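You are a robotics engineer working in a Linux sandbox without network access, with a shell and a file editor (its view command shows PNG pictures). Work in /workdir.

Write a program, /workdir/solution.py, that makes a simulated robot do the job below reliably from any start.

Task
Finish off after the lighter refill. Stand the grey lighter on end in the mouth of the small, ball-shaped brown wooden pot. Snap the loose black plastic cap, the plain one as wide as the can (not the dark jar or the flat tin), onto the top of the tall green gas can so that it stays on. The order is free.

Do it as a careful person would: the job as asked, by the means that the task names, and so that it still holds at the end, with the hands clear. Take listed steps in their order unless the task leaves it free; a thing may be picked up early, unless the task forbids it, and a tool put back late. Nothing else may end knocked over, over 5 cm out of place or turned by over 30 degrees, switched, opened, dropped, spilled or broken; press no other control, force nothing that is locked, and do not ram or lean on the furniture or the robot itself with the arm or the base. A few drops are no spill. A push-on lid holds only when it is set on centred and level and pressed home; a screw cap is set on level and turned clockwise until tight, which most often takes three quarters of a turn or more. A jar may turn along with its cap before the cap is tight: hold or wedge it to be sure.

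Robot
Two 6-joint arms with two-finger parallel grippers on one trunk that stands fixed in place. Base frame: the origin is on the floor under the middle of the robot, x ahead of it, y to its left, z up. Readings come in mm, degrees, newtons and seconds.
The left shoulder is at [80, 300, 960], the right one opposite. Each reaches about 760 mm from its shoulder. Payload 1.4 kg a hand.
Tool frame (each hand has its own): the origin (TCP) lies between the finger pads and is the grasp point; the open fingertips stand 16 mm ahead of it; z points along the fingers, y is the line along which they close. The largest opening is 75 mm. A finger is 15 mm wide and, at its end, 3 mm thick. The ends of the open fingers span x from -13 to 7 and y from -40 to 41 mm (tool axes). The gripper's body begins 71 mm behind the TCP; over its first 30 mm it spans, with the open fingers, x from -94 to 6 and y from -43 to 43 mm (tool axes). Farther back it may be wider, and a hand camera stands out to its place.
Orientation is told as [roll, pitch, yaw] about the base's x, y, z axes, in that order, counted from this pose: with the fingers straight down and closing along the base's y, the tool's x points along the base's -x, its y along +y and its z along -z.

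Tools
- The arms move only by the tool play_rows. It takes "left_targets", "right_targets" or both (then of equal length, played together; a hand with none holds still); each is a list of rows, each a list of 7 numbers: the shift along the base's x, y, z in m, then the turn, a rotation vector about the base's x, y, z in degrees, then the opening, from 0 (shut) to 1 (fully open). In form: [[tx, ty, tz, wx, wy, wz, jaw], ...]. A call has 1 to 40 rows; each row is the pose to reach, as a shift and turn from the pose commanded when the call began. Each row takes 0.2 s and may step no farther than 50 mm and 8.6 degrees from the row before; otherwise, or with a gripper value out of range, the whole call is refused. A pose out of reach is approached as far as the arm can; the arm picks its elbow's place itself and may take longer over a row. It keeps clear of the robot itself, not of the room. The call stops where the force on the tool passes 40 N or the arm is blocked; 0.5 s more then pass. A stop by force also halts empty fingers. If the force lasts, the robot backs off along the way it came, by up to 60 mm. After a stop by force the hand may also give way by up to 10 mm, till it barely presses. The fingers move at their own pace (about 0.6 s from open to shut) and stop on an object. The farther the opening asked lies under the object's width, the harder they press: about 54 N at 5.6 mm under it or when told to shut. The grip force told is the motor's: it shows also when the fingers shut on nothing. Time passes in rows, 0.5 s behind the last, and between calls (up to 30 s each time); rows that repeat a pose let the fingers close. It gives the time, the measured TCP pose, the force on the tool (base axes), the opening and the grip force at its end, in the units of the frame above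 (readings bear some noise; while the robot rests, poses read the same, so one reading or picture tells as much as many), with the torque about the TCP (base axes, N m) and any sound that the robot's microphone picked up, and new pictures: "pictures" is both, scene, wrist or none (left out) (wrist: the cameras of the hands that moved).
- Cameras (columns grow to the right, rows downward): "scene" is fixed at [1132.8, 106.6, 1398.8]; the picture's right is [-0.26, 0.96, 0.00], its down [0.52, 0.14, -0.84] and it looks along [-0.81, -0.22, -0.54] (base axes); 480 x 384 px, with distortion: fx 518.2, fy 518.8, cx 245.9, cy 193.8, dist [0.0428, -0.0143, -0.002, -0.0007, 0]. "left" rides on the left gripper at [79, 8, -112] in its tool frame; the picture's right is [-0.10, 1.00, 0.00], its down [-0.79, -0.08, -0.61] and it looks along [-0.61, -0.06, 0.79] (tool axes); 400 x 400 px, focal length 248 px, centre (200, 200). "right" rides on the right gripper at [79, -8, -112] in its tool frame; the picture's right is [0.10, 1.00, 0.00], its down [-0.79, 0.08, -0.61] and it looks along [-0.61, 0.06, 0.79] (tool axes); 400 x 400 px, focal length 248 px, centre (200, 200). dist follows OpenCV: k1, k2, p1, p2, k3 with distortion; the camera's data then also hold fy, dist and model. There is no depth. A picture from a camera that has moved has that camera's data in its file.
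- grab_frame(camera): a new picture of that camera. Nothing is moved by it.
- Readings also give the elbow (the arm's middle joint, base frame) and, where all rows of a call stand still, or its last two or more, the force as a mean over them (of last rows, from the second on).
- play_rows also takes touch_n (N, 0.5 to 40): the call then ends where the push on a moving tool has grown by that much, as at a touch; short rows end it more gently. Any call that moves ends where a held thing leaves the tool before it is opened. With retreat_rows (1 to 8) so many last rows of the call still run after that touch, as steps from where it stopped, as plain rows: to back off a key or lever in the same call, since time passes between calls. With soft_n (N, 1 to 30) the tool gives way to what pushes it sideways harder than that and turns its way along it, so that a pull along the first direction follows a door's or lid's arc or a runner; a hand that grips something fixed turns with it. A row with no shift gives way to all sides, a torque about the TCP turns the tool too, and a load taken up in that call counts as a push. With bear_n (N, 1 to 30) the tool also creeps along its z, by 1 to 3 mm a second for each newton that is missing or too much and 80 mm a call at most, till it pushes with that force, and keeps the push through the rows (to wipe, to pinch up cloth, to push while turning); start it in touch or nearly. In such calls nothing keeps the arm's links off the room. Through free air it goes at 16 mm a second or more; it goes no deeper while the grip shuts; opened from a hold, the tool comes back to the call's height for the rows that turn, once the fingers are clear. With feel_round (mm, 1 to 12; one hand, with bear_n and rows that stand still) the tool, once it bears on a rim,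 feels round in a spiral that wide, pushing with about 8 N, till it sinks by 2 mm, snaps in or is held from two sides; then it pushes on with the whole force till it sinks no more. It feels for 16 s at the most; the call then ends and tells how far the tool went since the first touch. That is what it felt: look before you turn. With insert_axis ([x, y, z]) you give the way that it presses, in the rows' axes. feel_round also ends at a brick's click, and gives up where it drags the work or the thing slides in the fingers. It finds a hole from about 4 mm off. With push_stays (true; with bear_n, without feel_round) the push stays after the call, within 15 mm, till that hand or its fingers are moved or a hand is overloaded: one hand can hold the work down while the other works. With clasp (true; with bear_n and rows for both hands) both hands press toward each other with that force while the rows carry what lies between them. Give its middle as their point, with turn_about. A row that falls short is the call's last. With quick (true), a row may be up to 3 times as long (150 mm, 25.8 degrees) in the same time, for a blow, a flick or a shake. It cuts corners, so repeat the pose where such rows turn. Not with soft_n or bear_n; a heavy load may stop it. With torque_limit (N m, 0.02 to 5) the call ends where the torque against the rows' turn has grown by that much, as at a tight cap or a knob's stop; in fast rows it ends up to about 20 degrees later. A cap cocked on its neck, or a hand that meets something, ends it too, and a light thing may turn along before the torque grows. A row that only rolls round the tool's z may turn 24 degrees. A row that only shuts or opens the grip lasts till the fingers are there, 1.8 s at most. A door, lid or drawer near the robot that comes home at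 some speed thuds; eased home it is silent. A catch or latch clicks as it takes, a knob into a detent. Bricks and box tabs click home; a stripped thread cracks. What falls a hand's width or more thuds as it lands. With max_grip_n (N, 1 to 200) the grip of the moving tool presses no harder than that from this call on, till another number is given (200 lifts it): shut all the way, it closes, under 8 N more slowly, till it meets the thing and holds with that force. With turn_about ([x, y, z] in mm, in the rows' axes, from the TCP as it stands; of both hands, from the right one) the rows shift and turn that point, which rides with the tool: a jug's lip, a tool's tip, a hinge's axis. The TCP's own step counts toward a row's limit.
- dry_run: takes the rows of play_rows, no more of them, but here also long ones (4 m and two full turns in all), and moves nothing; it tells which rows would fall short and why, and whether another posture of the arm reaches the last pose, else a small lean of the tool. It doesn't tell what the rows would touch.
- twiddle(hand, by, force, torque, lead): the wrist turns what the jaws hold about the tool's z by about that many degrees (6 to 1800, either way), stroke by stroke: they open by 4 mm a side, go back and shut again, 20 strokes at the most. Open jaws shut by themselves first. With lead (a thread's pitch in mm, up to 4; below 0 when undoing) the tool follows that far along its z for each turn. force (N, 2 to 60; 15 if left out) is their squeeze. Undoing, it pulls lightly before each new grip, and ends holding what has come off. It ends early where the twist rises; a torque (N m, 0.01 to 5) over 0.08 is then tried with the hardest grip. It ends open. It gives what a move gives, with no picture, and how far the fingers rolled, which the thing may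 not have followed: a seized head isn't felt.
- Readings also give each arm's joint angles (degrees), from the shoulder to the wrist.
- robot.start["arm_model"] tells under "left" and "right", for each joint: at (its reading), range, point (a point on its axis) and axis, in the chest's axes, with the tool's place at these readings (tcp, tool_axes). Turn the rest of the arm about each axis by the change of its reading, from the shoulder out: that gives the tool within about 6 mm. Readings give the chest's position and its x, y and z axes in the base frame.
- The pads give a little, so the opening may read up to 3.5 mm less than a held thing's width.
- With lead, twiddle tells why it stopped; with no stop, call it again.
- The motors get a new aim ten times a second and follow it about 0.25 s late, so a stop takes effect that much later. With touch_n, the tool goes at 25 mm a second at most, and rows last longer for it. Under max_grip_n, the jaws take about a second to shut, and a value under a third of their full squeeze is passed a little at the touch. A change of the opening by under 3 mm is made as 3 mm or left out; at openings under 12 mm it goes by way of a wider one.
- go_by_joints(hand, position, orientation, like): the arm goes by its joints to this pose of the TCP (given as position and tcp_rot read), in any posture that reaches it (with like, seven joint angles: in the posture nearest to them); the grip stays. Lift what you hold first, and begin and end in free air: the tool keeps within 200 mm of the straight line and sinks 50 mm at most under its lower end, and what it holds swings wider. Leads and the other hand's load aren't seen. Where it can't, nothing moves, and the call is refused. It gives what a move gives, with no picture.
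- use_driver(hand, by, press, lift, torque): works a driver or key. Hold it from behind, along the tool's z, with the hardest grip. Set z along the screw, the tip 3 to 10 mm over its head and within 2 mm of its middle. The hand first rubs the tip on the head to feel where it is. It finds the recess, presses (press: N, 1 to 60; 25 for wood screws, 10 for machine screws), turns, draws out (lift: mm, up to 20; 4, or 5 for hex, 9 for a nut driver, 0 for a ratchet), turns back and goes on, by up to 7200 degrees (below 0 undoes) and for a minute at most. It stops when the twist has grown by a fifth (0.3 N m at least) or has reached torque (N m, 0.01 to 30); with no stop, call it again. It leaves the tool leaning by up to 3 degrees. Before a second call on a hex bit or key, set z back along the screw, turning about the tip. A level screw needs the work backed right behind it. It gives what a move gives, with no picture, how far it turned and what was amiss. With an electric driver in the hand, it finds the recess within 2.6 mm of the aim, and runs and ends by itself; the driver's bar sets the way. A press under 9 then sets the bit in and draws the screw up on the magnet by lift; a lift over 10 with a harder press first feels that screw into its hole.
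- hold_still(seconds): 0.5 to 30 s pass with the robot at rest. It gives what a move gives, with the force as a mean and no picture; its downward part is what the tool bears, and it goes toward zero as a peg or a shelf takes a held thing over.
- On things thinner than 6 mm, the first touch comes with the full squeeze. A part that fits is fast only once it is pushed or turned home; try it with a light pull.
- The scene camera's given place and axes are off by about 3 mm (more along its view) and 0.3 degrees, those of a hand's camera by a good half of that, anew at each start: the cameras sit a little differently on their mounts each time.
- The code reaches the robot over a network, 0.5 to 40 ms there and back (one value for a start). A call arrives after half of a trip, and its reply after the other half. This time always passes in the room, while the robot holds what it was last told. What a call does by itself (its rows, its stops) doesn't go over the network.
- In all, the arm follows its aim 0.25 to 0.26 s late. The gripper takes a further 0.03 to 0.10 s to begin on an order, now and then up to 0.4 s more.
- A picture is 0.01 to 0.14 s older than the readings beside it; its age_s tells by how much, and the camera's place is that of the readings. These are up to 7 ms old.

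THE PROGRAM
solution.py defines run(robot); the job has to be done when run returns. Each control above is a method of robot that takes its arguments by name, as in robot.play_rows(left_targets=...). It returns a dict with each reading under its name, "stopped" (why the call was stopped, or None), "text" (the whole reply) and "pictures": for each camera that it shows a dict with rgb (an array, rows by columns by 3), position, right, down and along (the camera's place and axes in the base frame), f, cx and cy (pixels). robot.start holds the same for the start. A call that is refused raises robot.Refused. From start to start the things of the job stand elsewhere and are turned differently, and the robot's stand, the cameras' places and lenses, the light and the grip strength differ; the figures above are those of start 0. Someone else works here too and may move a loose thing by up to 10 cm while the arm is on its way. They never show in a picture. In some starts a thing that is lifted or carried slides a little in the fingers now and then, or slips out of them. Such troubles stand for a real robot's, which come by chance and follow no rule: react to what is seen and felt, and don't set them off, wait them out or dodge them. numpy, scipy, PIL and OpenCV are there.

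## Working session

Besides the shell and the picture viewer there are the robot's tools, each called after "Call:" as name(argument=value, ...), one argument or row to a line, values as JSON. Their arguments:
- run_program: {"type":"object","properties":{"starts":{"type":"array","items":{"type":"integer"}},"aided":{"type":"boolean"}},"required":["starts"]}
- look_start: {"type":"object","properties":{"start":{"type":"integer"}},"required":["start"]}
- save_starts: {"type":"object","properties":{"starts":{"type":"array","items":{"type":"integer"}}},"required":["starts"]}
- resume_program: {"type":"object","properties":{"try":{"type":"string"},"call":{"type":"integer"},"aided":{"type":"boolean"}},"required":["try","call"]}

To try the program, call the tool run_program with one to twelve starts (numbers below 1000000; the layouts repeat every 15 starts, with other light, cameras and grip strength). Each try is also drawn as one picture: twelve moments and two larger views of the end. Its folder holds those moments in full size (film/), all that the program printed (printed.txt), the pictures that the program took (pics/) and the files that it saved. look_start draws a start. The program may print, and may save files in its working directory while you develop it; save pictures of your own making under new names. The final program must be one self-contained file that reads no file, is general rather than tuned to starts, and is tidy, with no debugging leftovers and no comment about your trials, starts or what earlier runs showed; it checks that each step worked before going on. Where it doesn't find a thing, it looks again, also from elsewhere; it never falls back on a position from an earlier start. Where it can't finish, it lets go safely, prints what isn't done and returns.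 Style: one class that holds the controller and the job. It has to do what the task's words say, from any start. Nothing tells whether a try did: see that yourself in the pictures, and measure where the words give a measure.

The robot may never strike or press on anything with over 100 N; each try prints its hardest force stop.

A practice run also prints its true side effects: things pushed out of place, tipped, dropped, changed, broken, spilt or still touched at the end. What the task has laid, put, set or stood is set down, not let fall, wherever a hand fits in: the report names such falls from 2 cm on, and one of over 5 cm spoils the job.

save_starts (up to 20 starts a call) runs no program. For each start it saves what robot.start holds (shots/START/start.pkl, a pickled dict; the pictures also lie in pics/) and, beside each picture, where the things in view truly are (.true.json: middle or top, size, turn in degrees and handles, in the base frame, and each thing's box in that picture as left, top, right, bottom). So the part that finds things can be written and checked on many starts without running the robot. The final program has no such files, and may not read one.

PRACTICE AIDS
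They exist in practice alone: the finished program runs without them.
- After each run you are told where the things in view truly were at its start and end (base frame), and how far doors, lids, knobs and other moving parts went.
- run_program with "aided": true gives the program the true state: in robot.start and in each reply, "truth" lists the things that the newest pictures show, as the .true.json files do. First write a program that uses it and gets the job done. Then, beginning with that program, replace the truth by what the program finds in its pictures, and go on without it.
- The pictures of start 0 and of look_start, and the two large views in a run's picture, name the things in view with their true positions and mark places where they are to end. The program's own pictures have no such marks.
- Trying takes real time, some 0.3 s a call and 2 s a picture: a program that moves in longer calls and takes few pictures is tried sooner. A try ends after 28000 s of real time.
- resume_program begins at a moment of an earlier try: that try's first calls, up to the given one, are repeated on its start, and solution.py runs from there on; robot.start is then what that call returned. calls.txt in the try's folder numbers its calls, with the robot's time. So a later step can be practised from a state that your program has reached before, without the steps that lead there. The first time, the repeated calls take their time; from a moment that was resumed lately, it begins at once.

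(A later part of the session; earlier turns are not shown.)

```bash
cd /workdir && cat src/1_head* src/2_vision*
```

```text
"""Stand the lighter in the wooden pot and snap the cap onto the gas can.

Things are found by fitting the outlines of their known shapes to the pictures. Every fit also
corrects an estimate of how far each hand truly is from its readings, so that the last look before
a grasp or a placing gives the thing's place relative to the fingers. Units: mm, degrees, newtons.
"""
import contextlib
import itertools
from types import SimpleNamespace

import cv2
import numpy as np
from scipy.linalg import block_diag
from scipy.spatial.transform import Rotation

TABLE = 760.0
TABLE_AREA = np.array([[400.0, -460.0], [840.0, 300.0]])
LAMP = np.array([385.0, 340.0])  # the desk lamp stands beyond this corner
UP = np.array([0.0, 0.0, 1.0])
DOWNWARD = np.diag([-1.0, 1.0, -1.0])
HANDS = ('left', 'right')


# Geometry

def turn(vector):
    return Rotation.from_rotvec(vector, degrees=True).as_matrix()


def turn_between(start, end):
    return Rotation.from_matrix(end @ start.T).as_rotvec(degrees=True)


def attitude(yaw, pitch, lean=0.0):
    """Tool axes with the fingers raised by pitch from straight down towards the heading yaw."""
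    return turn([0, 0, yaw]) @ turn([lean, 0, 0]) @ turn([0, -pitch, 0]) @ DOWNWARD


def heading(vector):
    return np.degrees(np.arctan2(vector[1], vector[0]))


def along(yaw):
    return turn([0, 0, yaw])[:, 0]


def wrap(angle):
    return (angle + 180) % 360 - 180


def compose(outer, inner):
    return outer[0] @ inner[0], outer[0] @ inner[1] + outer[1]


def invert(pose):
    return pose[0].T, -pose[0].T @ pose[1]


def nudge(pose, twist):
    return turn(twist[:3]) @ pose[0], pose[1] + twist[3:]


def twist_between(start, end):
    return np.r_[turn_between(start[0], end[0]), end[1] - start[1]]


def spread(*sigmas):
    return np.diag(np.square(sigmas, dtype=float))


# Shapes. Each has its origin in the middle of its foot and its z along its axis.

def rings(*profile, flat=1.0, boxy=2.0):
    angle = np.linspace(0, 2 * np.pi, 56, endpoint=False)
    c, s = np.cos(angle), np.sin(angle)
    k = (abs(c) ** boxy + abs(s) ** boxy) ** (-1 / boxy)
    return np.concatenate([np.c_[flat * r * k * c, r * k * s, np.full_like(c, z)] for r, z in profile])


def contour(points, contrast='any', seen='always', bleed=0.3):
    """The hull of the points is an edge; a bright side bleeds over it by some tenths of a pixel."""
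    return SimpleNamespace(points=points, contrast=contrast, seen=seen, bleed=bleed)


CONTRASTS = {'any': None, 'dark inside': np.array([0.58, 0.58, 0.58]), 'green outside': np.array([-1.2, 0.9, 0.3])}
OVAL = dict(flat=0.555, boxy=2.33)
CAN_RIM, CAN_TOP, CAP_SEAT, CAP_HEIGHT, CAP_RADIUS = 175.0, 204.0, 181.0, 36.2, 25.9
POT_FLOOR, POT_HEIGHT, POT_RADIUS = 3.5, 49.3, 27.6
LIGHTER_BODY, LIGHTER_LENGTH, LIGHTER_HALF = 69.1, 80.5, 6.9
CAP_PROFILE = [(CAP_RADIUS, 0), (CAP_RADIUS, 34.4), (24.0, CAP_HEIGHT)]
BALL = [(np.sqrt(POT_RADIUS ** 2 - (0.94 * (z - 26.4)) ** 2), z) for z in np.linspace(0, POT_HEIGHT, 13)]
SHAPES = {
    'can': [contour(rings((26.1, 0), (26.2, 177), (16.3, 191)), bleed=0.25),
            contour(rings((26.1, CAN_RIM)), 'green outside', 'near side', 0.0)],
    'cap': [contour(rings(*CAP_PROFILE), 'dark inside', bleed=0.45)],
    'pot': [contour(rings(*BALL), 'dark inside'),
            contour(rings((17.1, POT_HEIGHT)), 'dark inside', 'from above')],
    'lighter': [contour(rings((12.4, 0), (12.4, LIGHTER_BODY), **OVAL), bleed=0.1),
                contour(rings((12.4, 0), **OVAL), 'dark inside', 'from below', 0.1)],
    'torch': [contour(rings((10.0, 0), (10.0, 115.0)), 'dark inside')],
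}
CAPPED_CAN = [contour(rings((26.1, 0), *((r, CAP_SEAT + z) for r, z in CAP_PROFILE)), bleed=0.3), SHAPES['can'][1]]
TONES = {'can': 'green', 'cap': 'dark', 'pot': 'dark', 'lighter': 'grey', 'torch': 'dark'}
FINGERS_SHUT = np.array([[(203, 162), (185, 185), (140, 252), (130, 292), (203, 292)],
                         [(203, 162), (222, 190), (272, 265), (275, 292), (203, 292)]])
FINGERS_OPEN = np.array([[(136, 156), (110, 182), (35, 240), (0, 285), (128, 285)],
                         [(270, 168), (290, 193), (372, 265), (385, 285), (262, 314)]])
FINGERTIP = np.array([(6, 0, 16), (6, 2.65, 16), (-4, -0.1, 16), (6, 11.4, -30), (-44, -1.1, -27)])
MARGIN = 100


# Vision

def make_view(picture, hand=None, opening=0.0):
    """A picture made ready for measuring, with the pixels that the own gripper leaves free."""
    rgb = np.ascontiguousarray(picture['rgb'])
    focal = np.array([picture['f'], picture.get('fy', picture['f'])])
    centre = np.array([picture['cx'], picture['cy']]) - 0.5
    if 'dist' in picture:
        matrix = np.array([[focal[0], 0, centre[0]], [0, focal[1], centre[1]], [0, 0, 1]])
        rgb = cv2.undistort(rgb, matrix, np.array(picture['dist']))
    hidden = np.zeros(rgb.shape[:2], np.uint8)
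    if hand:
        for finger in FINGERS_SHUT + (FINGERS_OPEN - FINGERS_SHUT) * opening / 75:
            cv2.fillPoly(hidden, [finger.astype(np.int32)], 1)
        hidden[275:] = 1
        hidden = cv2.dilate(hidden[:, ::1 if hand == 'right' else -1].copy(), np.ones((15, 15), np.uint8))
    free = np.pad(1.0 - hidden[3:-3, 3:-3], 3).astype(np.float32)
    soft = cv2.GaussianBlur(rgb.astype(np.float32), (0, 0), 0.8) + 4
    light = soft.mean(2) / np.percentile(soft.mean(2), 90)
    red, blue = np.log(soft[..., 0] / soft[..., 1]), np.log(soft[..., 2] / soft[..., 1])
    tones = {'green': red < -0.05, 'dark': (light < 0.5) & (red > -0.1),
             'grey': (light > 0.2) & (abs(red - 0.15) < 0.2) & (abs(blue + 0.2) < 0.25)}
    axes = Rotation.from_matrix(np.array([picture['right'], picture['down'], picture['along']]).T).as_matrix()
    image = cv2.GaussianBlur(np.sqrt(rgb.astype(np.float32) + 8), (0, 0), 0.6)
    return SimpleNamespace(
        shapes=dict(SHAPES), hand=hand, focal=focal, centre=centre, free=free, light=light, maps={}, rgb=rgb,
        tones={name: tone.astype(np.float32) for name, tone in tones.items()},
        image=image, white=2 * np.log(np.percentile(image[:190].mean(2), 90)),
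        camera=(axes, np.array(picture['position'], float)))


def project(view, points):
    """Pixels and depths of points."""
    local = (points - view.camera[1]) @ view.camera[0]
    depth = np.maximum(local[..., 2:], 10)
    return local[..., :2] / depth * view.focal + view.centre, depth


def sample(image, pixels):
    grid = pixels.astype(np.float32).reshape(len(pixels), -1, 2)
    return cv2.remap(image, grid, None, cv2.INTER_LINEAR).reshape(pixels.shape[:-1] + image.shape[2:])


def outline(view, shape, pose, most=160):
    """Points along the shape's visible edges, with their outward normals in the picture."""
    axes, origin = pose
    eye = (view.camera[1] - origin) @ axes
    found = []
    for part in shape:
        slope = (eye[2] - part.points[0, 2]) / np.linalg.norm(eye)
        if part.seen == 'from above' and slope < 0.1 or part.seen == 'from below' and slope > -0.1:
            continue
        pixels, depth = project(view, part.points @ axes.T + origin)
        hull = cv2.convexHull(pixels.astype(np.float32), returnPoints=False)[:, 0]
        after = np.roll(hull, -1)
        side = pixels[after] - pixels[hull]
        length = np.hypot(*side.T) + 1e-9
        ends = np.cumsum(length)
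        marks = np.arange(0, ends[-1], max(2.5, ends[-1] / most))
        i = np.searchsorted(ends, marks)
        share = ((ends[i] - marks) / length[i])[:, None]
        first, second = share / depth[hull[i]], (1 - share) / depth[after[i]]
        points = (part.points[hull[i]] * first + part.points[after[i]] * second) / (first + second)
        normals = side[i, ::-1] * [1, -1] / length[i, None]
        keep = (points[:, :2] * (eye - points)[:, :2]).sum(1) > 0 if part.seen == 'near side' else slice(None)
        if len(points[keep]):
            found.append((part, points[keep] @ axes.T + origin, normals[keep]))
    return found


def find_edges(view, part, pixels, normals, reach):
    """Offset to the likeliest edge along each normal, and how clear that edge is."""
    steps = np.arange(-reach - 1, reach + 1.01, 0.5)
    across = np.array([-1, 0, 1])[:, None, None] * (normals[:, ::-1] * [1, -1])
    profile = sample(view.image, pixels[:, None] + steps[:, None] * normals[:, None] + across[:, :, None]).mean(0)
    change, steps = profile[:, 2:] - profile[:, :-2], steps[2:-2]
    contrast = CONTRASTS[part.contrast]
    strength = np.linalg.norm(change, axis=2) if contrast is None else np.maximum(change @ contrast, 0)
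    before, here, behind = strength[:, :-2], strength[:, 1:-1], strength[:, 2:]
    merit = (here > before) * (here >= behind) * here / (here + 1) * np.exp(-0.5 * (steps / reach) ** 2)
    rows, best = np.arange(len(merit)), merit.argmax(1)
    a, b, c = before[rows, best], here[rows, best], behind[rows, best]
    offset = steps[best] + 0.25 * np.clip((a - c) / np.minimum(a - 2 * b + c, -1e-6), -1, 1)
    return offset + part.bleed, b * b / (b * b + 0.25 ** 2) * (merit.max(1) > 0)


def fit_outline(view, shape, pose, prior, covariance):
    """Pull the shape from the pose onto the picture's edges, held by a Gaussian prior on its twist."""
    stiffness = np.linalg.inv(covariance)
    for reach in (5, 4, 3, 2.5, 2, 1.5, 1.5):
        slopes, offsets, clarity, free = [], [], [], []
        for part, points, normals in outline(view, shape, pose):
            pixels, depth = project(view, points)
            lateral = normals * view.focal / depth
            inward = -(normals * (pixels - view.centre)).sum(1) / depth[:, 0]
            push = np.c_[lateral, inward] @ view.camera[0].T
            slopes.append(np.c_[np.radians(np.cross(points - pose[1], push)), push])
            offset, clear = find_edges(view, part, pixels, normals, reach)
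            free.append(sample(view.free, pixels) > 0.99)
            offsets.append(offset)
            clarity.append(clear * free[-1])
        slopes, offsets, clarity, free = map(np.concatenate, (slopes, offsets, clarity, free))
        pull, step = stiffness @ twist_between(pose, prior), np.zeros(6)
        for _ in range(4):
            weight = clarity / (1 + (2.5 * (offsets - slopes @ step) / reach) ** 2) ** 2
            information = slopes.T @ (slopes * weight[:, None]) + stiffness
            step = np.linalg.solve(information, slopes.T @ (weight * offsets) + pull)
        pose = nudge(pose, step)
    twist = twist_between(prior, pose)
    match = (clarity * (abs(offsets - slopes @ step) < 0.9)).sum() / max(free.sum(), 30)
    return SimpleNamespace(pose=pose, twist=twist, covariance=np.linalg.inv(information), match=match,
                           shown=free.mean(), surprise=np.sqrt(twist @ stiffness @ twist))


def response_maps(view, kind):
    """Padded maps of a tone, or of how well each pixel suits an edge in each of 16 directions."""
    if kind not in view.maps:
        if kind in view.tones:
            maps = view.tones[kind][None]
        else:
            smooth = cv2.GaussianBlur(view.image, (0, 0), 1.0)
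            slope = np.stack([cv2.Sobel(smooth, cv2.CV_32F, *order) / 8 for order in ((1, 0), (0, 1))], 2)
            if CONTRASTS[kind] is None:
                strongest = np.square(slope).sum(2, keepdims=True).argmax(3)[..., None]
                slope = np.take_along_axis(slope, strongest, 3)[..., 0] * 1.7
            else:
                slope = slope @ CONTRASTS[kind]
            slope = slope / np.sqrt(np.square(slope).sum(2, keepdims=True) + 0.2 ** 2)
            angle = np.arange(16) * np.pi / 8
            maps = np.tensordot(np.c_[np.cos(angle), np.sin(angle)], slope, (1, 2)).astype(np.float32)
            maps = abs(maps) if CONTRASTS[kind] is None else np.maximum(maps, 0)
            maps = np.square(np.square(maps))
        maps = maps * view.free + 0.3 * (1 - view.free)
        view.maps[kind] = np.pad(maps, ((0, 0), (MARGIN,) * 2, (MARGIN,) * 2), constant_values=0.3)
    return view.maps[kind]


def slide(view, name, pose, window):
    """The best score of the shape slid about the picture by up to window pixels, and its pose there."""
    parts = outline(view, view.shapes[name], pose, most=36)
    steps = np.arange(-window, window + 1, 2)
    width = view.free.shape[1] + 2 * MARGIN
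    shifts = (steps[:, None] * width + steps).ravel()

    def total(kind, layers, pixels):
        maps = response_maps(view, kind)
        column, row = np.clip(pixels.round() + MARGIN, window, np.array(maps.shape[:0:-1]) - window - 1).astype(int).T
        return maps.ravel()[((layers * maps.shape[1] + row) * width + column)[:, None] + shifts].sum(0)

    score = count = 0
    for part, points, normals in parts:
        pixels = project(view, points)[0]
        weight = np.hypot(*np.diff(pixels, axis=0).T).sum() / len(pixels) + 1e-6
        layers = np.round(np.arctan2(normals[:, 1], normals[:, 0]) * 8 / np.pi).astype(int) % 16
        score, count = score + weight * total(part.contrast, layers, pixels), count + weight * len(pixels)
    border = parts[0][1][::2]
    inside = project(view, 0.55 * border + 0.45 * border.mean(0))[0]
    score = score / count * (0.4 + 0.6 * total(TONES[name], 0, inside) / len(inside))
    row, column = divmod(score.argmax(), len(steps))
    depth = project(view, border.mean(0))[1]
    shift = view.camera[0][:, :2] @ (np.array([steps[column], steps[row]]) / view.focal * depth)
    return score.max(), (pose[0], pose[1] + shift)


def shade(view, image, pose, points):
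    """Values of an image at those points of a thing that are in sight."""
    pixels = project(view, points @ pose[0].T + pose[1])[0]
    return sample(image, pixels)[sample(view.free, pixels) > 0.99]


def looks_right(view, name, pose):
    """From 0 to 1, how well the inside of a fitted outline suits the thing."""
    border = (outline(view, view.shapes[name], pose)[0][1] - pose[1]) @ pose[0]
    middle = border.mean(0)
    inside = np.concatenate([middle + k * (border - middle) for k in (0.25, 0.5, 0.75)])
    tone = shade(view, view.tones[TONES[name]], pose, inside)
    return min(tone.mean() / (0.2 if name == 'can' else 0.8), 1) if len(tone) >= 10 else 0.0


def mouth_light(view, pose):
    """The brightness at points in the pot's mouth, none of them if it is not seen from above."""
    eye = view.camera[1] - on_axis(pose, POT_HEIGHT)
    light = shade(view, view.light, pose, rings(*((radius, POT_HEIGHT) for radius in (4, 8, 11))))
    return light if eye[2] > 0.37 * np.linalg.norm(eye) else light[:0]


def pot_likeness(view, pose):
    """From 0 to 1, how much the mouth looks like an empty hole."""
    light = mouth_light(view, pose)
    return np.interp(np.median(light), (0.12, 0.2), (1, 0)) if len(light) else 1.0


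def end_for_end(pose):
    """The lighter's pose with its body in the same place and its head at the other end."""
    return pose[0] * [1, -1, -1], on_axis(pose, LIGHTER_BODY)


def lighter_likeness(view, pose):
    """From 0 to 1, how well a face shows a plain grey body with a label, a distinct foot and a head
    with a black lever beside a bright shield."""
    zs, ys = np.arange(-9, 80, 2.0), np.linspace(-10, 10, 11)
    top = np.sign((view.camera[1] - pose[1]) @ pose[0][:, 0])
    face = np.stack([np.full((len(zs), len(ys)), 4 * top), *np.meshgrid(ys, zs)], 2)
    pixels = project(view, face @ pose[0].T + pose[1])[0]
    if sample(view.free, pixels).min() < 0.99:
        return 0.0
    colour = 2 * np.log(sample(view.image, pixels))
    head, colour = colour[zs > 68].mean(2), colour[:, 1:-1]
    plain = colour[(abs(zs - 12) < 6) | (abs(zs - 59) < 7)]
    body = plain.mean(0)
    red, green, blue = body.mean(0)
    foot = np.linalg.norm(colour[zs < 4] - colour[abs(zs - 7) < 3].mean(0), axis=2)
    label = (colour[abs(zs - 35) < 15] - body)[:, 2:-2].mean(2)
    cues = [((plain - body).std(), (0.14, 0.25), (1, 0.2)),
            (np.ptp(body.mean(1)), (0.5, 0.8), (1, 0.5)),
            (np.hypot(red - green - 0.19, blue - green + 0.25), (0.12, 0.25), (1, 0.3)),
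            (body.mean() - view.white, (-1.2, -0.9, -0.15, 0), (0.3, 1, 1, 0.5)),
            (np.sqrt(np.square(label).mean()), (0.03, 0.08), (0.75, 1)),
            (np.median(foot.max(0)), (0.15, 0.5), (0.3, 1)),
            (np.ptp(head), (0.4, 1.1), (0.4, 1)),
            (head.max() - body.mean(), (0, 0.3), (0.6, 1)),
            (abs(head - head[:, ::-1])[1:-1].mean(), (0.1, 0.5), (0.8, 1))]
    return np.prod([np.interp(*cue) for cue in cues])


def locate(view, name, guesses, window, expect, judge=None):
    """The best fit of a thing from the most promising guessed poses; expect gives a guess its prior."""
    def rated(pose):
        prior = expect(pose)
        fit = fit_outline(view, view.shapes[name], pose, prior.pose, prior.covariance)
        fit.prior = prior
        fit.merit = fit.match * looks_right(view, name, fit.pose) * np.interp(fit.shown, (0.15, 0.4), (0, 1))
        fit.merit *= np.interp(fit.surprise, (3.5, 7), (1, 0.4)) * (judge(view, fit.pose) if judge else 1)
        return fit

    ranked = []
    for pose in guesses:
        pixels, depth = project(view, SHAPES[name][0].points[::14] @ pose[0].T + pose[1])
        beyond = np.maximum(-pixels, pixels - view.free.shape[::-1]).max(1)
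        if depth.min() > 15 and beyond.min() < 0:
            pixel_window = int(np.clip(window * view.focal[0] / depth.mean(), 4, MARGIN // 2))
            ranked.append(slide(view, name, pose, pixel_window // 2 * 2))
    ranked.sort(key=lambda entry: -entry[0])
    fits, tried = [], []
    for _, pose in ranked:
        if len(fits) < max(12, len(guesses) // 100) and sum(np.linalg.norm(pose[1] - place) < 25 for place in tried) < 4:
            tried.append(pose[1])
            fits.append(rated(pose))
    if judge is lighter_likeness:
        for fit in sorted(fits, key=lambda fit: -fit.match)[:8]:
            fits += [rated((pose[0], on_axis(pose, z))) for pose in (fit.pose, end_for_end(fit.pose)) for z in (-8, 0, 8)]
    return max(fits, key=lambda fit: fit.merit, default=SimpleNamespace(merit=0.0, shown=0.0))


def blank_out(view, name, pose):
    """Keep the pixels of a thing out of all further fits in a view."""
    pixels = project(view, view.shapes[name][0].points @ pose[0].T + pose[1])[0]
    cover = cv2.fillConvexPoly(np.zeros_like(view.free), cv2.convexHull(pixels.astype(np.int32)), 1)
    view.free, view.maps = view.free * (1 - cv2.dilate(cover, np.ones((7, 7)))), {}


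def measure_mount(picture, camera, opening):
    """Where the open fingertips appear in the tool frame, seen by a camera at its told place in it."""
    view = make_view(picture)
    view.camera, view.free[192:] = camera, 0
    shape = [contour((FINGERTIP + [0, opening / 2, 0]) * [1, side, 1], 'dark inside') for side in (-1, 1)]
    prior, covariance = (np.eye(3), np.zeros(3)), spread(0.15, 0.15, 0.15, 1.8, 1.8, 1.8)
    starts = [(np.eye(3), camera[0] @ [x, y, 0]) for x in (-2.5, 0, 2.5) for y in (-2.5, 0, 2.5)]
    return max((fit_outline(view, shape, pose, prior, covariance) for pose in starts), key=lambda fit: fit.match)


def bare_table(view, xs, ys):
    """For each point of a grid on the table, its distance from the border of the widest plain patch."""
    pixels = project(view, np.stack([*np.meshgrid(xs, ys, indexing='ij'), np.full((len(xs), len(ys)), TABLE)], 2))[0]
    smooth = cv2.GaussianBlur(view.image, (0, 0), 1.5)
    slope = np.hypot(*(cv2.Sobel(smooth, cv2.CV_32F, *order) / 8 for order in ((1, 0), (0, 1)))).max(2)
    plain = np.pad((sample(slope, pixels) < 0.07) & (sample(view.free, pixels) > 0.99), 1)
    count, labels = cv2.connectedComponents(plain.astype(np.uint8), connectivity=4)
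    weight = np.bincount(labels.ravel(), np.pad(sample(view.light, pixels), 1).ravel() ** 3 * plain.ravel(), count)
    patch = (plain & (labels == weight.argmax())).astype(np.uint8)
    return cv2.distanceTransform(patch, cv2.DIST_L2, 5)[1:-1, 1:-1] * (xs[1] - xs[0])
```

```bash
cd /workdir && cat src/3_arm* && sed -n 1,330p src/4_job*
```

```text
# Kinematics

JOINTS = [0, 1, 3, 4, 5, 6]
STIFFNESS = np.array([80.0, 80.0, 80.0, 10.0, 10.0, 10.0])
PLAY = np.array([0.3, 0.75, 0.45, 0.4, 0.3, 0.15])
EASY_RANGE = np.array([[-180, -180, 27, -81, -180, -117], [180, 180, 180, 81, 180, 117]])
CAMERA_RADIUS = 18
STRIDE = np.array([2.4, 2.6, 3.2, 5.0, 5.0, 6.0])
PAD, LENS, SIGHT = np.array([3.0, 0.0, 12.0]), np.array([79.0, 0.0, -112.0]), np.array([-0.31, 0.0, 0.95])


def other(hand):
    return HANDS[hand == HANDS[0]]


def make_arm(start, hand):
    model, chest = start['arm_model'][hand], np.array(start['chest position'])
    axes, ranges = np.array(model['axis'])[JOINTS], np.array(model['range'])[JOINTS].T
    return SimpleNamespace(
        home=np.array(model['at'])[JOINTS], range=ranges, limits=np.clip(ranges, *EASY_RANGE),
        points=np.array(model['point'])[JOINTS] + chest, axes=axes / np.linalg.norm(axes, axis=1, keepdims=True),
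        tool=(Rotation.from_matrix(np.array(model['tool_axes']).T).as_matrix(), np.array(model['tcp']) + chest))


def forward(arm, joints):
    """The tool's pose, its twist for each degree of each joint, and where the joints lie."""
    pose, points, axes = (np.eye(3), np.zeros(3)), [], []
    for point, axis, swing in zip(arm.points, arm.axes, turn(arm.axes * (joints - arm.home)[:, None])):
        points.append(pose[0] @ point + pose[1])
        axes.append(pose[0] @ axis)
        pose = compose(pose, (swing, point - swing @ point))
    pose = compose(pose, arm.tool)
    return pose, np.c_[axes, np.radians(np.cross(axes, pose[1] - np.array(points)))].T, points


def inverse(arm, pose, joints, margin=1.5, mm_per_degree=3.0):
    """The joint angles nearest the given ones for a pose, and by how much they miss it."""
    scale = np.repeat([mm_per_degree, 1.0], 3)
    for _ in range(40):
        reached, jacobian, _ = forward(arm, joints)
        miss, jacobian = twist_between(reached, pose) * scale, jacobian * scale[:, None]
        step = np.linalg.solve(jacobian.T @ jacobian + 0.02 * np.eye(6), jacobian.T @ miss)
        moved = np.clip(joints + step / max(1, abs(step).max() / 20), arm.limits[0] + margin, arm.limits[1] - margin)
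        if abs(moved - joints).max() < 0.003:
            break
        joints = moved
    return joints, np.linalg.norm(miss)


def hand_balls(hand, opening):
    """Balls (x, y, z, radius) in the tool frame that cover the fingers, the gripper, the wrist and the camera."""
    w, lens = opening / 2, 7.5 if hand == 'left' else -7.5
    chains = [[(-44, 0, -110, 36), (-44, 0, -230, 38)], [(6, 0, -110, 12), (79, lens, -112, 12), (79, lens, -112, CAMERA_RADIUS)]]
    for side in (-1, 1):
        chains += [np.array(chain) * [1, side, 1, 1] for chain in (
            [(5, w + 1, 15, 1.5), (-3, w + 1, 15, 1.5), (-42, w + 4, -27, 4), (-88, w + 8, -50, 7), (-88, 37, -76, 6),
             (-88, 37, -95, 6), (0, 37, -95, 6)],
            [(5, w + 1, 15, 1.5), (1, w + 6, -30, 6), (2, w + 11, -64, 11), (-88, w + 8, -58, 9)])]
    return np.concatenate([np.linspace(a, b, 7) for chain in chains for a, b in zip(chain, chain[1:])])


def clearance(balls, middle, radius, top):
    """The least distance from the balls to an upright cylinder."""
    side, above = np.hypot(*(balls[:, :2] - middle[:2]).T) - radius, balls[:, 2] - top
    distance = np.hypot(np.maximum(side, 0), np.maximum(above, 0)) + np.minimum(np.maximum(side, above), 0)
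    return (distance - balls[:, 3]).min()


def between(start, end, mm, degrees):
    """Poses along the straight way from one pose to another, no farther apart than given."""
    twist = twist_between(start, end)
    count = int(max(np.linalg.norm(twist[:3]) / degrees, np.linalg.norm(twist[3:]) / mm)) + 1
    return [nudge(start, twist * (i + 1) / count) for i in range(count)]


def sweep(stops):
    """Joint angles in small strides from the first stop through the others."""
    return [joints for start, end in zip(stops, stops[1:])
            for joints in np.linspace(start, end, int(abs((end - start) / STRIDE).max()) + 2)[1:]]


def shifted(pose, back=0.0, up=0.0):
    """A tool pose drawn back against its heading and raised."""
    return pose[0], pose[1] - back * along(heading(pose[0][:, 1]) - 90) + up * UP


def pinch(point, yaw, pitch, lean=0.0):
    """The tool pose with the pads over the point and the lowest corner of the fingertips at its height."""
    axes = attitude(yaw, pitch, lean)
    offset = axes @ PAD
    offset[2] = min((axes @ corner)[2] for corner in ((6, 0, 16), (-4, 0, 16)))
    return axes, point - offset


def standing(point, height=0.0):
    return np.eye(3), np.array([point[0], point[1], TABLE + 0.4 + height])


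def lying(point, yaw, radius):
    return turn([0, 0, yaw]) @ turn([0, 90, 0]), np.array([point[0], point[1], TABLE + 0.4 + radius])


def on_axis(pose, distance):
    return pose[1] + distance * pose[0][:, 2]


THINGS = ('can', 'cap', 'pot', 'lighter', 'torch')
SLOTS = {'left': slice(0, 12), 'right': slice(12, 24), 'scene': slice(24, 30),
         **{name: slice(30 + 3 * i, 33 + 3 * i) for i, name in enumerate(THINGS)}}
JOINT_ERROR, TCP_ERROR = spread(1.5, 4.5, 5.5, 5.5, 3.0, 2.5), 9.0
LOCAL_ERROR = spread(0.7, 0.7, 0.7, 3.0, 3.0, 3.0)
UNKNOWN_PLACE = spread(15.0, 60.0, 60.0)
TRACK_MERIT = {'can': 0.45, 'cap': 0.55, 'pot': 0.5, 'lighter': 0.5, 'torch': 0.55}
SEARCH_MERIT = {'can': 0.55, 'cap': 0.8, 'pot': 0.62, 'lighter': 0.55, 'torch': 0.65}
JUDGES = {'lighter': lighter_likeness, 'pot': pot_likeness}
BULK = {'can': (27, CAP_SEAT + CAP_HEIGHT), 'cap': (27, CAP_HEIGHT), 'pot': (28, POT_HEIGHT), 'lighter': (13, LIGHTER_LENGTH),
        'torch': (12, 116)}
GRIP_FORCE = {'cap': 8, 'lighter': 20}
GRIP_WIDTH = {'cap': (38, 58), 'lighter': (18, 28)}
OPENING = {'cap': 75, 'lighter': 38}
STANDING_WAYS = [(51.5, 0, pitch, lean) for lean in (0, 5, -5) for pitch in (-22, -24, -20)]
CARRYING_WAYS = list(itertools.product([41], (0, 180), (52, 48, 42, 30, 15, 0), (0, 5, -5, 9, -9)))
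PRESSES = [(12.5, 1), (15, 1), (17, 2), (20, 2), (22, 3)]  # newtons, and rows for which they last
SURVEY = [np.array([x, y, TABLE]) for x in (520.0, 660.0) for y in (-300.0, -110.0, 80.0)]


class Job:
    """The controller and the job. A RuntimeError means that a step has to be tried again."""

    def __init__(self, robot):
        self.robot, self.reading = robot, robot.start
        self.arms = {hand: make_arm(robot.start, hand) for hand in HANDS}
        self.state = np.zeros(30 + 3 * len(THINGS))
        self.covariance = np.eye(len(self.state))
        self.covariance[SLOTS['scene'], SLOTS['scene']] = spread(0.25, 0.25, 0.25, 3.5, 3.5, 3.5)
        for hand, arm in self.arms.items():
            levers = forward(arm, arm.home)[1][3:] / TCP_ERROR
            joint_error = np.linalg.inv(np.linalg.inv(JOINT_ERROR) + levers.T @ levers)
            self.covariance[SLOTS[hand], SLOTS[hand]] = block_diag(joint_error, LOCAL_ERROR)
            arm.lag, arm.jaw, arm.sighted = np.zeros(6), 1.0, False
            arm.load = arm.grip = arm.seat = arm.origin = None
            arm.mount, arm.mount_match = (np.eye(3), np.zeros(3)), 0.5
        self.places, self.hints, self.view = {}, {}, None
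        self.random = np.random.default_rng(0)
        self.capped = self.snapped = self.stood = False
        self.spots = []
        self.presses = 0

    # Where the hands are

    def joints(self, hand):
        return np.array(self.reading[hand + '_joint angles'])[JOINTS]

    def opening(self, hand):
        return self.reading[hand + '_grip_width']

    def read_pose(self, hand):
        axes = Rotation.from_euler('xyz', self.reading[hand + '_tcp_rot'], degrees=True).as_matrix() @ DOWNWARD
        return axes, np.array(self.reading[hand + '_position'], float)

    def error_map(self, hand, joints):
        """From a hand's slot of the state (joint offsets, then a local rest) to its twist off the readings."""
        return np.c_[forward(self.arms[hand], joints)[1], np.eye(6)]

    def tool(self, hand):
        """The best estimate of the true tool pose."""
        return nudge(self.read_pose(hand), self.error_map(hand, self.joints(hand)) @ self.state[SLOTS[hand]])

    def fade(self, hand, kept):
        """Keep only a share of what is known about that part of a hand's error which changes with posture."""
        local = slice(SLOTS[hand].start + 6, SLOTS[hand].stop)
        self.state[local] *= kept
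        self.covariance[local] *= kept
        self.covariance[:, local] *= kept
        self.covariance[local, local] += (1.02 - kept ** 2) * LOCAL_ERROR

    def offset(self, hand, joints):
        """The twist from the arm model's tool pose at some joint readings to the true one."""
        misfit = twist_between(forward(self.arms[hand], self.joints(hand))[0], self.read_pose(hand))
        return misfit + self.error_map(hand, joints) @ self.state[SLOTS[hand]]

    def solve(self, hand, pose, joints=None, margin=1.5):
        """The joint readings that give a true tool pose, or None if it is out of reach."""
        arm = self.arms[hand]
        if joints is None:
            joints = inverse(arm, pose, np.r_[self.bearing(hand, pose[1]), arm.home[1:]])[0]
        joints, miss = inverse(arm, nudge(pose, -self.offset(hand, joints)), joints, margin)
        return joints if miss < 1.5 else None

    def bearing(self, hand, point):
        return heading(point - self.arms[hand].points[0])

    # Moving

    def drive(self, hand, path, **options):
        """Play a path of joint angles, each led by the play that friction takes up."""
        arm, start = self.arms[hand], self.joints(hand)
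        origin, lag, before = forward(arm, start + arm.lag)[0], arm.lag, start
        poses, pace = [origin], 3 if options.get('quick') else 1
        for joints in path:
            lag, before = np.clip(lag + 12 * (joints - before), -PLAY, PLAY), joints
            poses += between(poses[-1], forward(arm, joints + lag)[0], 48 * pace, 8.4 * pace)
        twists = np.array([twist_between(origin, pose) for pose in poses[1:] + poses[-1:]])
        rows = np.c_[twists[:, 3:] / 1000, twists[:, :3], np.full(len(twists), arm.jaw)]
        self.reading = self.robot.play_rows(**{hand + '_targets': rows.tolist()}, **options)
        self.snapped |= 'snap' in str(self.reading.get('heard'))
        short = before + lag - self.joints(hand)
        arm.lag = short if abs(short).max() > 3 else np.clip(short, -PLAY, PLAY)
        self.fade(hand, np.exp(-np.linalg.norm(self.joints(hand) - start) / 60))
        stopped = self.reading['stopped']
        if stopped:
            arm.lag = np.zeros(6)
            self.reading = self.robot.hold_still(seconds=1.5)
        if arm.load and self.opening(hand) < GRIP_WIDTH[arm.load][0] - 6:
            name, arm.load = arm.load, None
            self.hints[name] = self.tool(hand)[1]
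            raise RuntimeError(f'the {name} slipped out of the fingers')
        if stopped:
            raise RuntimeError(f'the {hand} arm was stopped: {stopped}')

    def follow(self, hand, path):
        for first in range(0, len(path), 30):
            self.drive(hand, path[first:first + 30])

    def move(self, hand, goal, mm=22):
        """Go straight to a pose, or as nearly straight as the arm can."""
        path = [self.joints(hand)]
        for pose in between(self.tool(hand), goal, mm, 5):
            joints = self.solve(hand, pose, path[-1])
            path += [] if joints is None else [joints]
        if joints is None:
            raise RuntimeError(f'the {hand} arm cannot reach')
        self.follow(hand, sweep(path))

    def aside(self, hand, joints, shift):
        """Joint readings for the tool shifted from where these have it; it may tilt to get there."""
        arm = self.arms[hand]
        return inverse(arm, nudge(forward(arm, joints)[0], np.r_[0, 0, 0, shift]), joints, 1.5, 0.7)[0]

    def withdraw(self, hand, back, up):
        here = self.tool(hand)
        shifts = np.linspace(0, shifted(here, back, up)[1] - here[1], int(np.hypot(back, up) / 11) + 2)[1:]
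        self.follow(hand, [self.aside(hand, self.joints(hand), shift) for shift in shifts])

    def set_jaw(self, hand, width, force=200):
        if self.arms[hand].jaw != width / 75:
            self.arms[hand].jaw = width / 75
            self.drive(hand, [self.joints(hand)] * 2, max_grip_n=force)

    def room(self, hand, joints, opening, ignore=()):
        """The least clearance of the arm and its load from the table, the lamp, the other hand and the things."""
        arm, balls = self.arms[hand], hand_balls(hand, opening)
        if arm.load:
            radius, length = BULK[arm.load]
            balls = np.r_[balls, [(*on_axis(arm.grip, z), radius) for z in np.linspace(radius, length - radius, 5)]]
        pose, _, points = forward(arm, joints)
        pose = nudge(pose, self.offset(hand, joints))
        balls[:, :3] = balls[:, :3] @ pose[0].T + pose[1]
        heights = balls[:, 2] - balls[:, 3] - TABLE
        least = heights[balls[:, 3] == CAMERA_RADIUS].min() + 4 if 'table' in ignore else heights.min() + 4
        balls = np.r_[balls, np.c_[np.linspace(*points[2:4], 8), np.full(8, 42)]]
        least = min(least, (np.hypot(*np.maximum(LAMP - balls[:, :2], 0).T) - balls[:, 3]).min())
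        if 'other hand' not in ignore:
            least = min(least, clearance(balls, on_axis(self.read_pose(other(hand)), -90), 95, 2000))
        for name, place in self.places.items():
            if name not in ignore:
                radius, length = BULK[name]
                upright = abs(place[0][2, 2]) > 0.7
                for z in (length / 2,) if upright else np.linspace(10, length - 10, 3):
                    middle = on_axis(place, z)
                    top = middle[2] + (length / 2 if upright else min(radius, place[1][2] - TABLE))
                    least = min(least, clearance(balls, middle, radius, top))
        return least

    def feasible(self, hand, poses, opening, ignore=(), margin=4):
        """The least clearance over some poses, or minus infinity if one is out of easy reach."""
        least = np.inf
        for pose in poses:
            joints = self.solve(hand, pose, margin=margin)
            if joints is None:
                return -np.inf
            least = min(least, self.room(hand, joints, opening, (*ignore, 'table', 'other hand')))
        return least

    def travel(self, hand, goal, height=TABLE + 120):
        """Rise to a height or as much above it as the known things need, swing across and come down at a pose."""
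        ends, opening = [self.joints(hand), self.solve(hand, goal)], self.opening(hand)
        if ends[1] is None:
            raise RuntimeError(f'the {hand} arm cannot reach')
        enough = min(25, *(self.room(hand, joints, opening) - 2 for joints in ends))
        points, best = (self.tool(hand)[1], goal[1]), (-np.inf, None)
        for inward, level in itertools.product((0, 70, 140), np.arange(height, max(TABLE + 320, height + 1), 45)):
            vias = [self.aside(hand, joints, max(level - point[2], 0) * UP - inward * along(self.bearing(hand, point)))
                    for joints, point in zip(ends, points)]
            path = sweep([ends[0], *vias, ends[1]])
            best = max(best, (min(self.room(hand, joints, opening) for joints in path), path), key=lambda way: way[0])
            if best[0] >= enough:
                break
        if best[0] < min(enough, 5):
            raise RuntimeError(f'the {hand} arm finds no free way')
        self.follow(hand, best[1])

    def settle(self, hand, aim, check, point, tolerances):
        """Bring a point of the tool to where aim() has it, within tolerances ahead, sideways and in height.

        The big joints stick and slip by a millimetre or two, so the wrist alone makes the last steps.
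        """
        for attempt in range(9):
            check()
            goal, here = aim(), self.tool(hand)
            scale = turn([0, 0, 90 - heading(goal[0][:, 1])]) / np.array(tolerances)[:, None]
            miss = scale @ (goal[0] @ point + goal[1] - here[0] @ point - here[1])
            askew = np.linalg.norm(turn_between(here[0], goal[0])) > 4
            if np.linalg.norm(miss) < 1 + 0.13 * attempt and not askew:
                return
            wrist = forward(self.arms[hand], self.joints(hand))[1][:, 3:5]
            effect = scale @ (wrist[3:] + np.radians(np.cross(wrist[:3].T, here[0] @ point)).T)
            step = np.linalg.lstsq(effect, miss, rcond=None)[0]
            if askew or abs(step).max() > 2 or np.linalg.norm(miss - effect @ step) > 0.8 + 0.13 * attempt:
                self.move(hand, goal, mm=8)
            else:
                step = np.sign(step) * np.maximum(abs(step) - 0.1, 0)
                self.drive(hand, [self.joints(hand) + np.r_[0, 0, 0, step, 0]])
        raise RuntimeError(f'the {hand} hand does not settle')

    # Looking

    def look(self, camera):
        picture = self.robot.grab_frame(camera=camera)['pictures'][camera]
        if camera == 'scene':
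            view = make_view(picture)
            view.told = view.camera
            return view
        arm, view = self.arms[camera], make_view(picture, camera, self.opening(camera))
        told = compose(invert(self.read_pose(camera)), view.camera)
        if self.opening(camera) > 73 and arm.mount_match < 0.9:
            fit = measure_mount(picture, told, self.opening(camera))
            if fit.match > arm.mount_match:
                arm.mount, arm.mount_match = invert(fit.pose), fit.match
        view.in_tool = compose(arm.mount, told)
        if arm.load:
            self.check_grip(view)
        return view

    def check_grip(self, view):
        """Measure how the load sits in the fingers, then keep it out of the search for other things."""
        arm = self.arms[view.hand]
        view.camera = view.in_tool
        if arm.load == 'cap':
            squeeze = min((self.opening(view.hand) + 1.5) / 54, 1)
            oval = rings(*CAP_PROFILE) * [1.4 - 0.4 * squeeze, squeeze, 1]
            view.shapes['cap'] = [contour(oval, 'dark inside', bleed=0.45)]
        axes, foot = compose(self.tool(view.hand), arm.grip)
        if arm.load == 'cap' or axes[2, 2] < 0.7 or foot[2] > TABLE + POT_HEIGHT:
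            steady = SimpleNamespace(pose=arm.seat, covariance=spread(0.3, 0.3, 0.3, 0.4, 0.4, 0.4))
            loose = SimpleNamespace(pose=arm.seat, covariance=spread(2, 5, 2, 5, 1, 5))
            fit = locate(view, arm.load, [arm.seat], 4, lambda pose: steady)
            slid = locate(view, arm.load, self.scatter(loose, 8, 2), 12, lambda pose: loose)
            end_on = arm.load == 'lighter' and arm.grip[0][2, 2] > 0
            if slid.merit > max(0.5, fit.merit + (0.4 if end_on else 0.15)):
                fit, arm.seat = slid, slid.pose
            if fit.merit > 0.45:
                arm.grip = fit.pose
        blank_out(view, arm.load, arm.grip)

    def scatter(self, prior, count, scale=1):
        draws = self.random.multivariate_normal(np.zeros(6), prior.covariance, count)
        return [prior.pose] + [nudge(prior.pose, scale * twist) for twist in draws]

    def aim_camera(self, view):
        if view.hand:
            view.camera = compose(self.tool(view.hand), view.in_tool)
        else:
            view.camera = nudge(view.told, self.state[SLOTS['scene']])

    def expectation(self, view, name, pose, anew=False):
        """How far off a thing at the pose may appear, given all that is uncertain about it and the camera."""
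        link, covariance = np.zeros((6, len(self.state))), self.covariance.copy()
        link[2:5, SLOTS[name]] = np.eye(3)
        if anew:
            covariance[SLOTS[name]] = covariance[:, SLOTS[name]] = 0
            covariance[SLOTS[name], SLOTS[name]] = UNKNOWN_PLACE
        pivot = self.tool(view.hand)[1] if view.hand else view.camera[1]
        lever = -np.eye(6)
        lever[3:, :3] = np.radians(np.cross(pose[1] - pivot, np.eye(3))).T
        own = self.error_map(view.hand, self.joints(view.hand)) if view.hand else np.eye(6)
        link[:, SLOTS[view.hand or 'scene']] = lever @ own
        tilt = 1.2 if name == 'lighter' or pose[1][2] > TABLE + 100 else 0.4
        noise = spread(tilt, tilt, 1, 0.5, 0.5, 0.5)
        sight = pose[1] - view.camera[1]
        noise[3:, 3:] += np.outer(sight, sight) * (3e-5 * np.linalg.norm(sight) + 0.003) ** 2
        return SimpleNamespace(pose=pose, link=link, state=covariance, covariance=link @ covariance @ link.T + noise)

    def learn(self, name, fit):
        """Condition the hands' errors and the things' places on a fit."""
        prior = fit.prior
        gain = prior.state @ prior.link.T @ np.linalg.inv(prior.covariance)
        self.covariance = prior.state - gain @ (prior.covariance - fit.covariance) @ gain.T
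        self.covariance = (self.covariance + self.covariance.T) / 2
        change = gain @ fit.twist
        self.state[:30] += change[:30]
        for hand, arm in self.arms.items():
            arm.limits = np.clip(arm.range, *(EASY_RANGE - self.state[SLOTS[hand]][:6]))
        self.places[name] = prior.pose
        for thing, pose in self.places.items():
            self.places[thing] = nudge(pose, np.r_[0, 0, change[SLOTS[thing]], 0])

    def match(self, view, name):
        """The best fit of a thing around its known place."""
        self.aim_camera(view)
        prior = self.expectation(view, name, self.places[name])
        doubt = np.sqrt(prior.covariance.diagonal()[3:].max())
        return locate(view, name, self.scatter(prior, 24 if doubt > 8 else 3), 2.5 * doubt + 4, lambda pose: prior)

    def track(self, view, name):
        """Confirm a thing at its known place."""
        fit = self.match(view, name)
        if fit.merit > TRACK_MERIT[name] and fit.surprise < 5:
            self.learn(name, fit)
            return True
        return False

    def search(self, view, name, near=None, reach=130):
        """Look for a thing all over the table, or within reach of a point."""
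        self.aim_camera(view)
        spots = np.stack(np.meshgrid(*(np.arange(low + 20, high, 45) for low, high in TABLE_AREA.T)), 2).reshape(-1, 2)
        if near is not None:
            spots = spots[np.hypot(*(spots - near[:2]).T) < reach + 30]
        if name == 'lighter':
            spots = spots[np.linalg.norm(np.c_[spots, np.full(len(spots), TABLE)] - view.camera[1], axis=1) < 500]
            guesses = [lying(spot, yaw, LIGHTER_HALF) for spot in spots for yaw in range(0, 360, 10)]
        else:
            guesses = [standing(spot) for spot in spots]
        if view.hand and name != 'lighter':
            guesses = [pose for guess in guesses for pose in self.scatter(SimpleNamespace(
```

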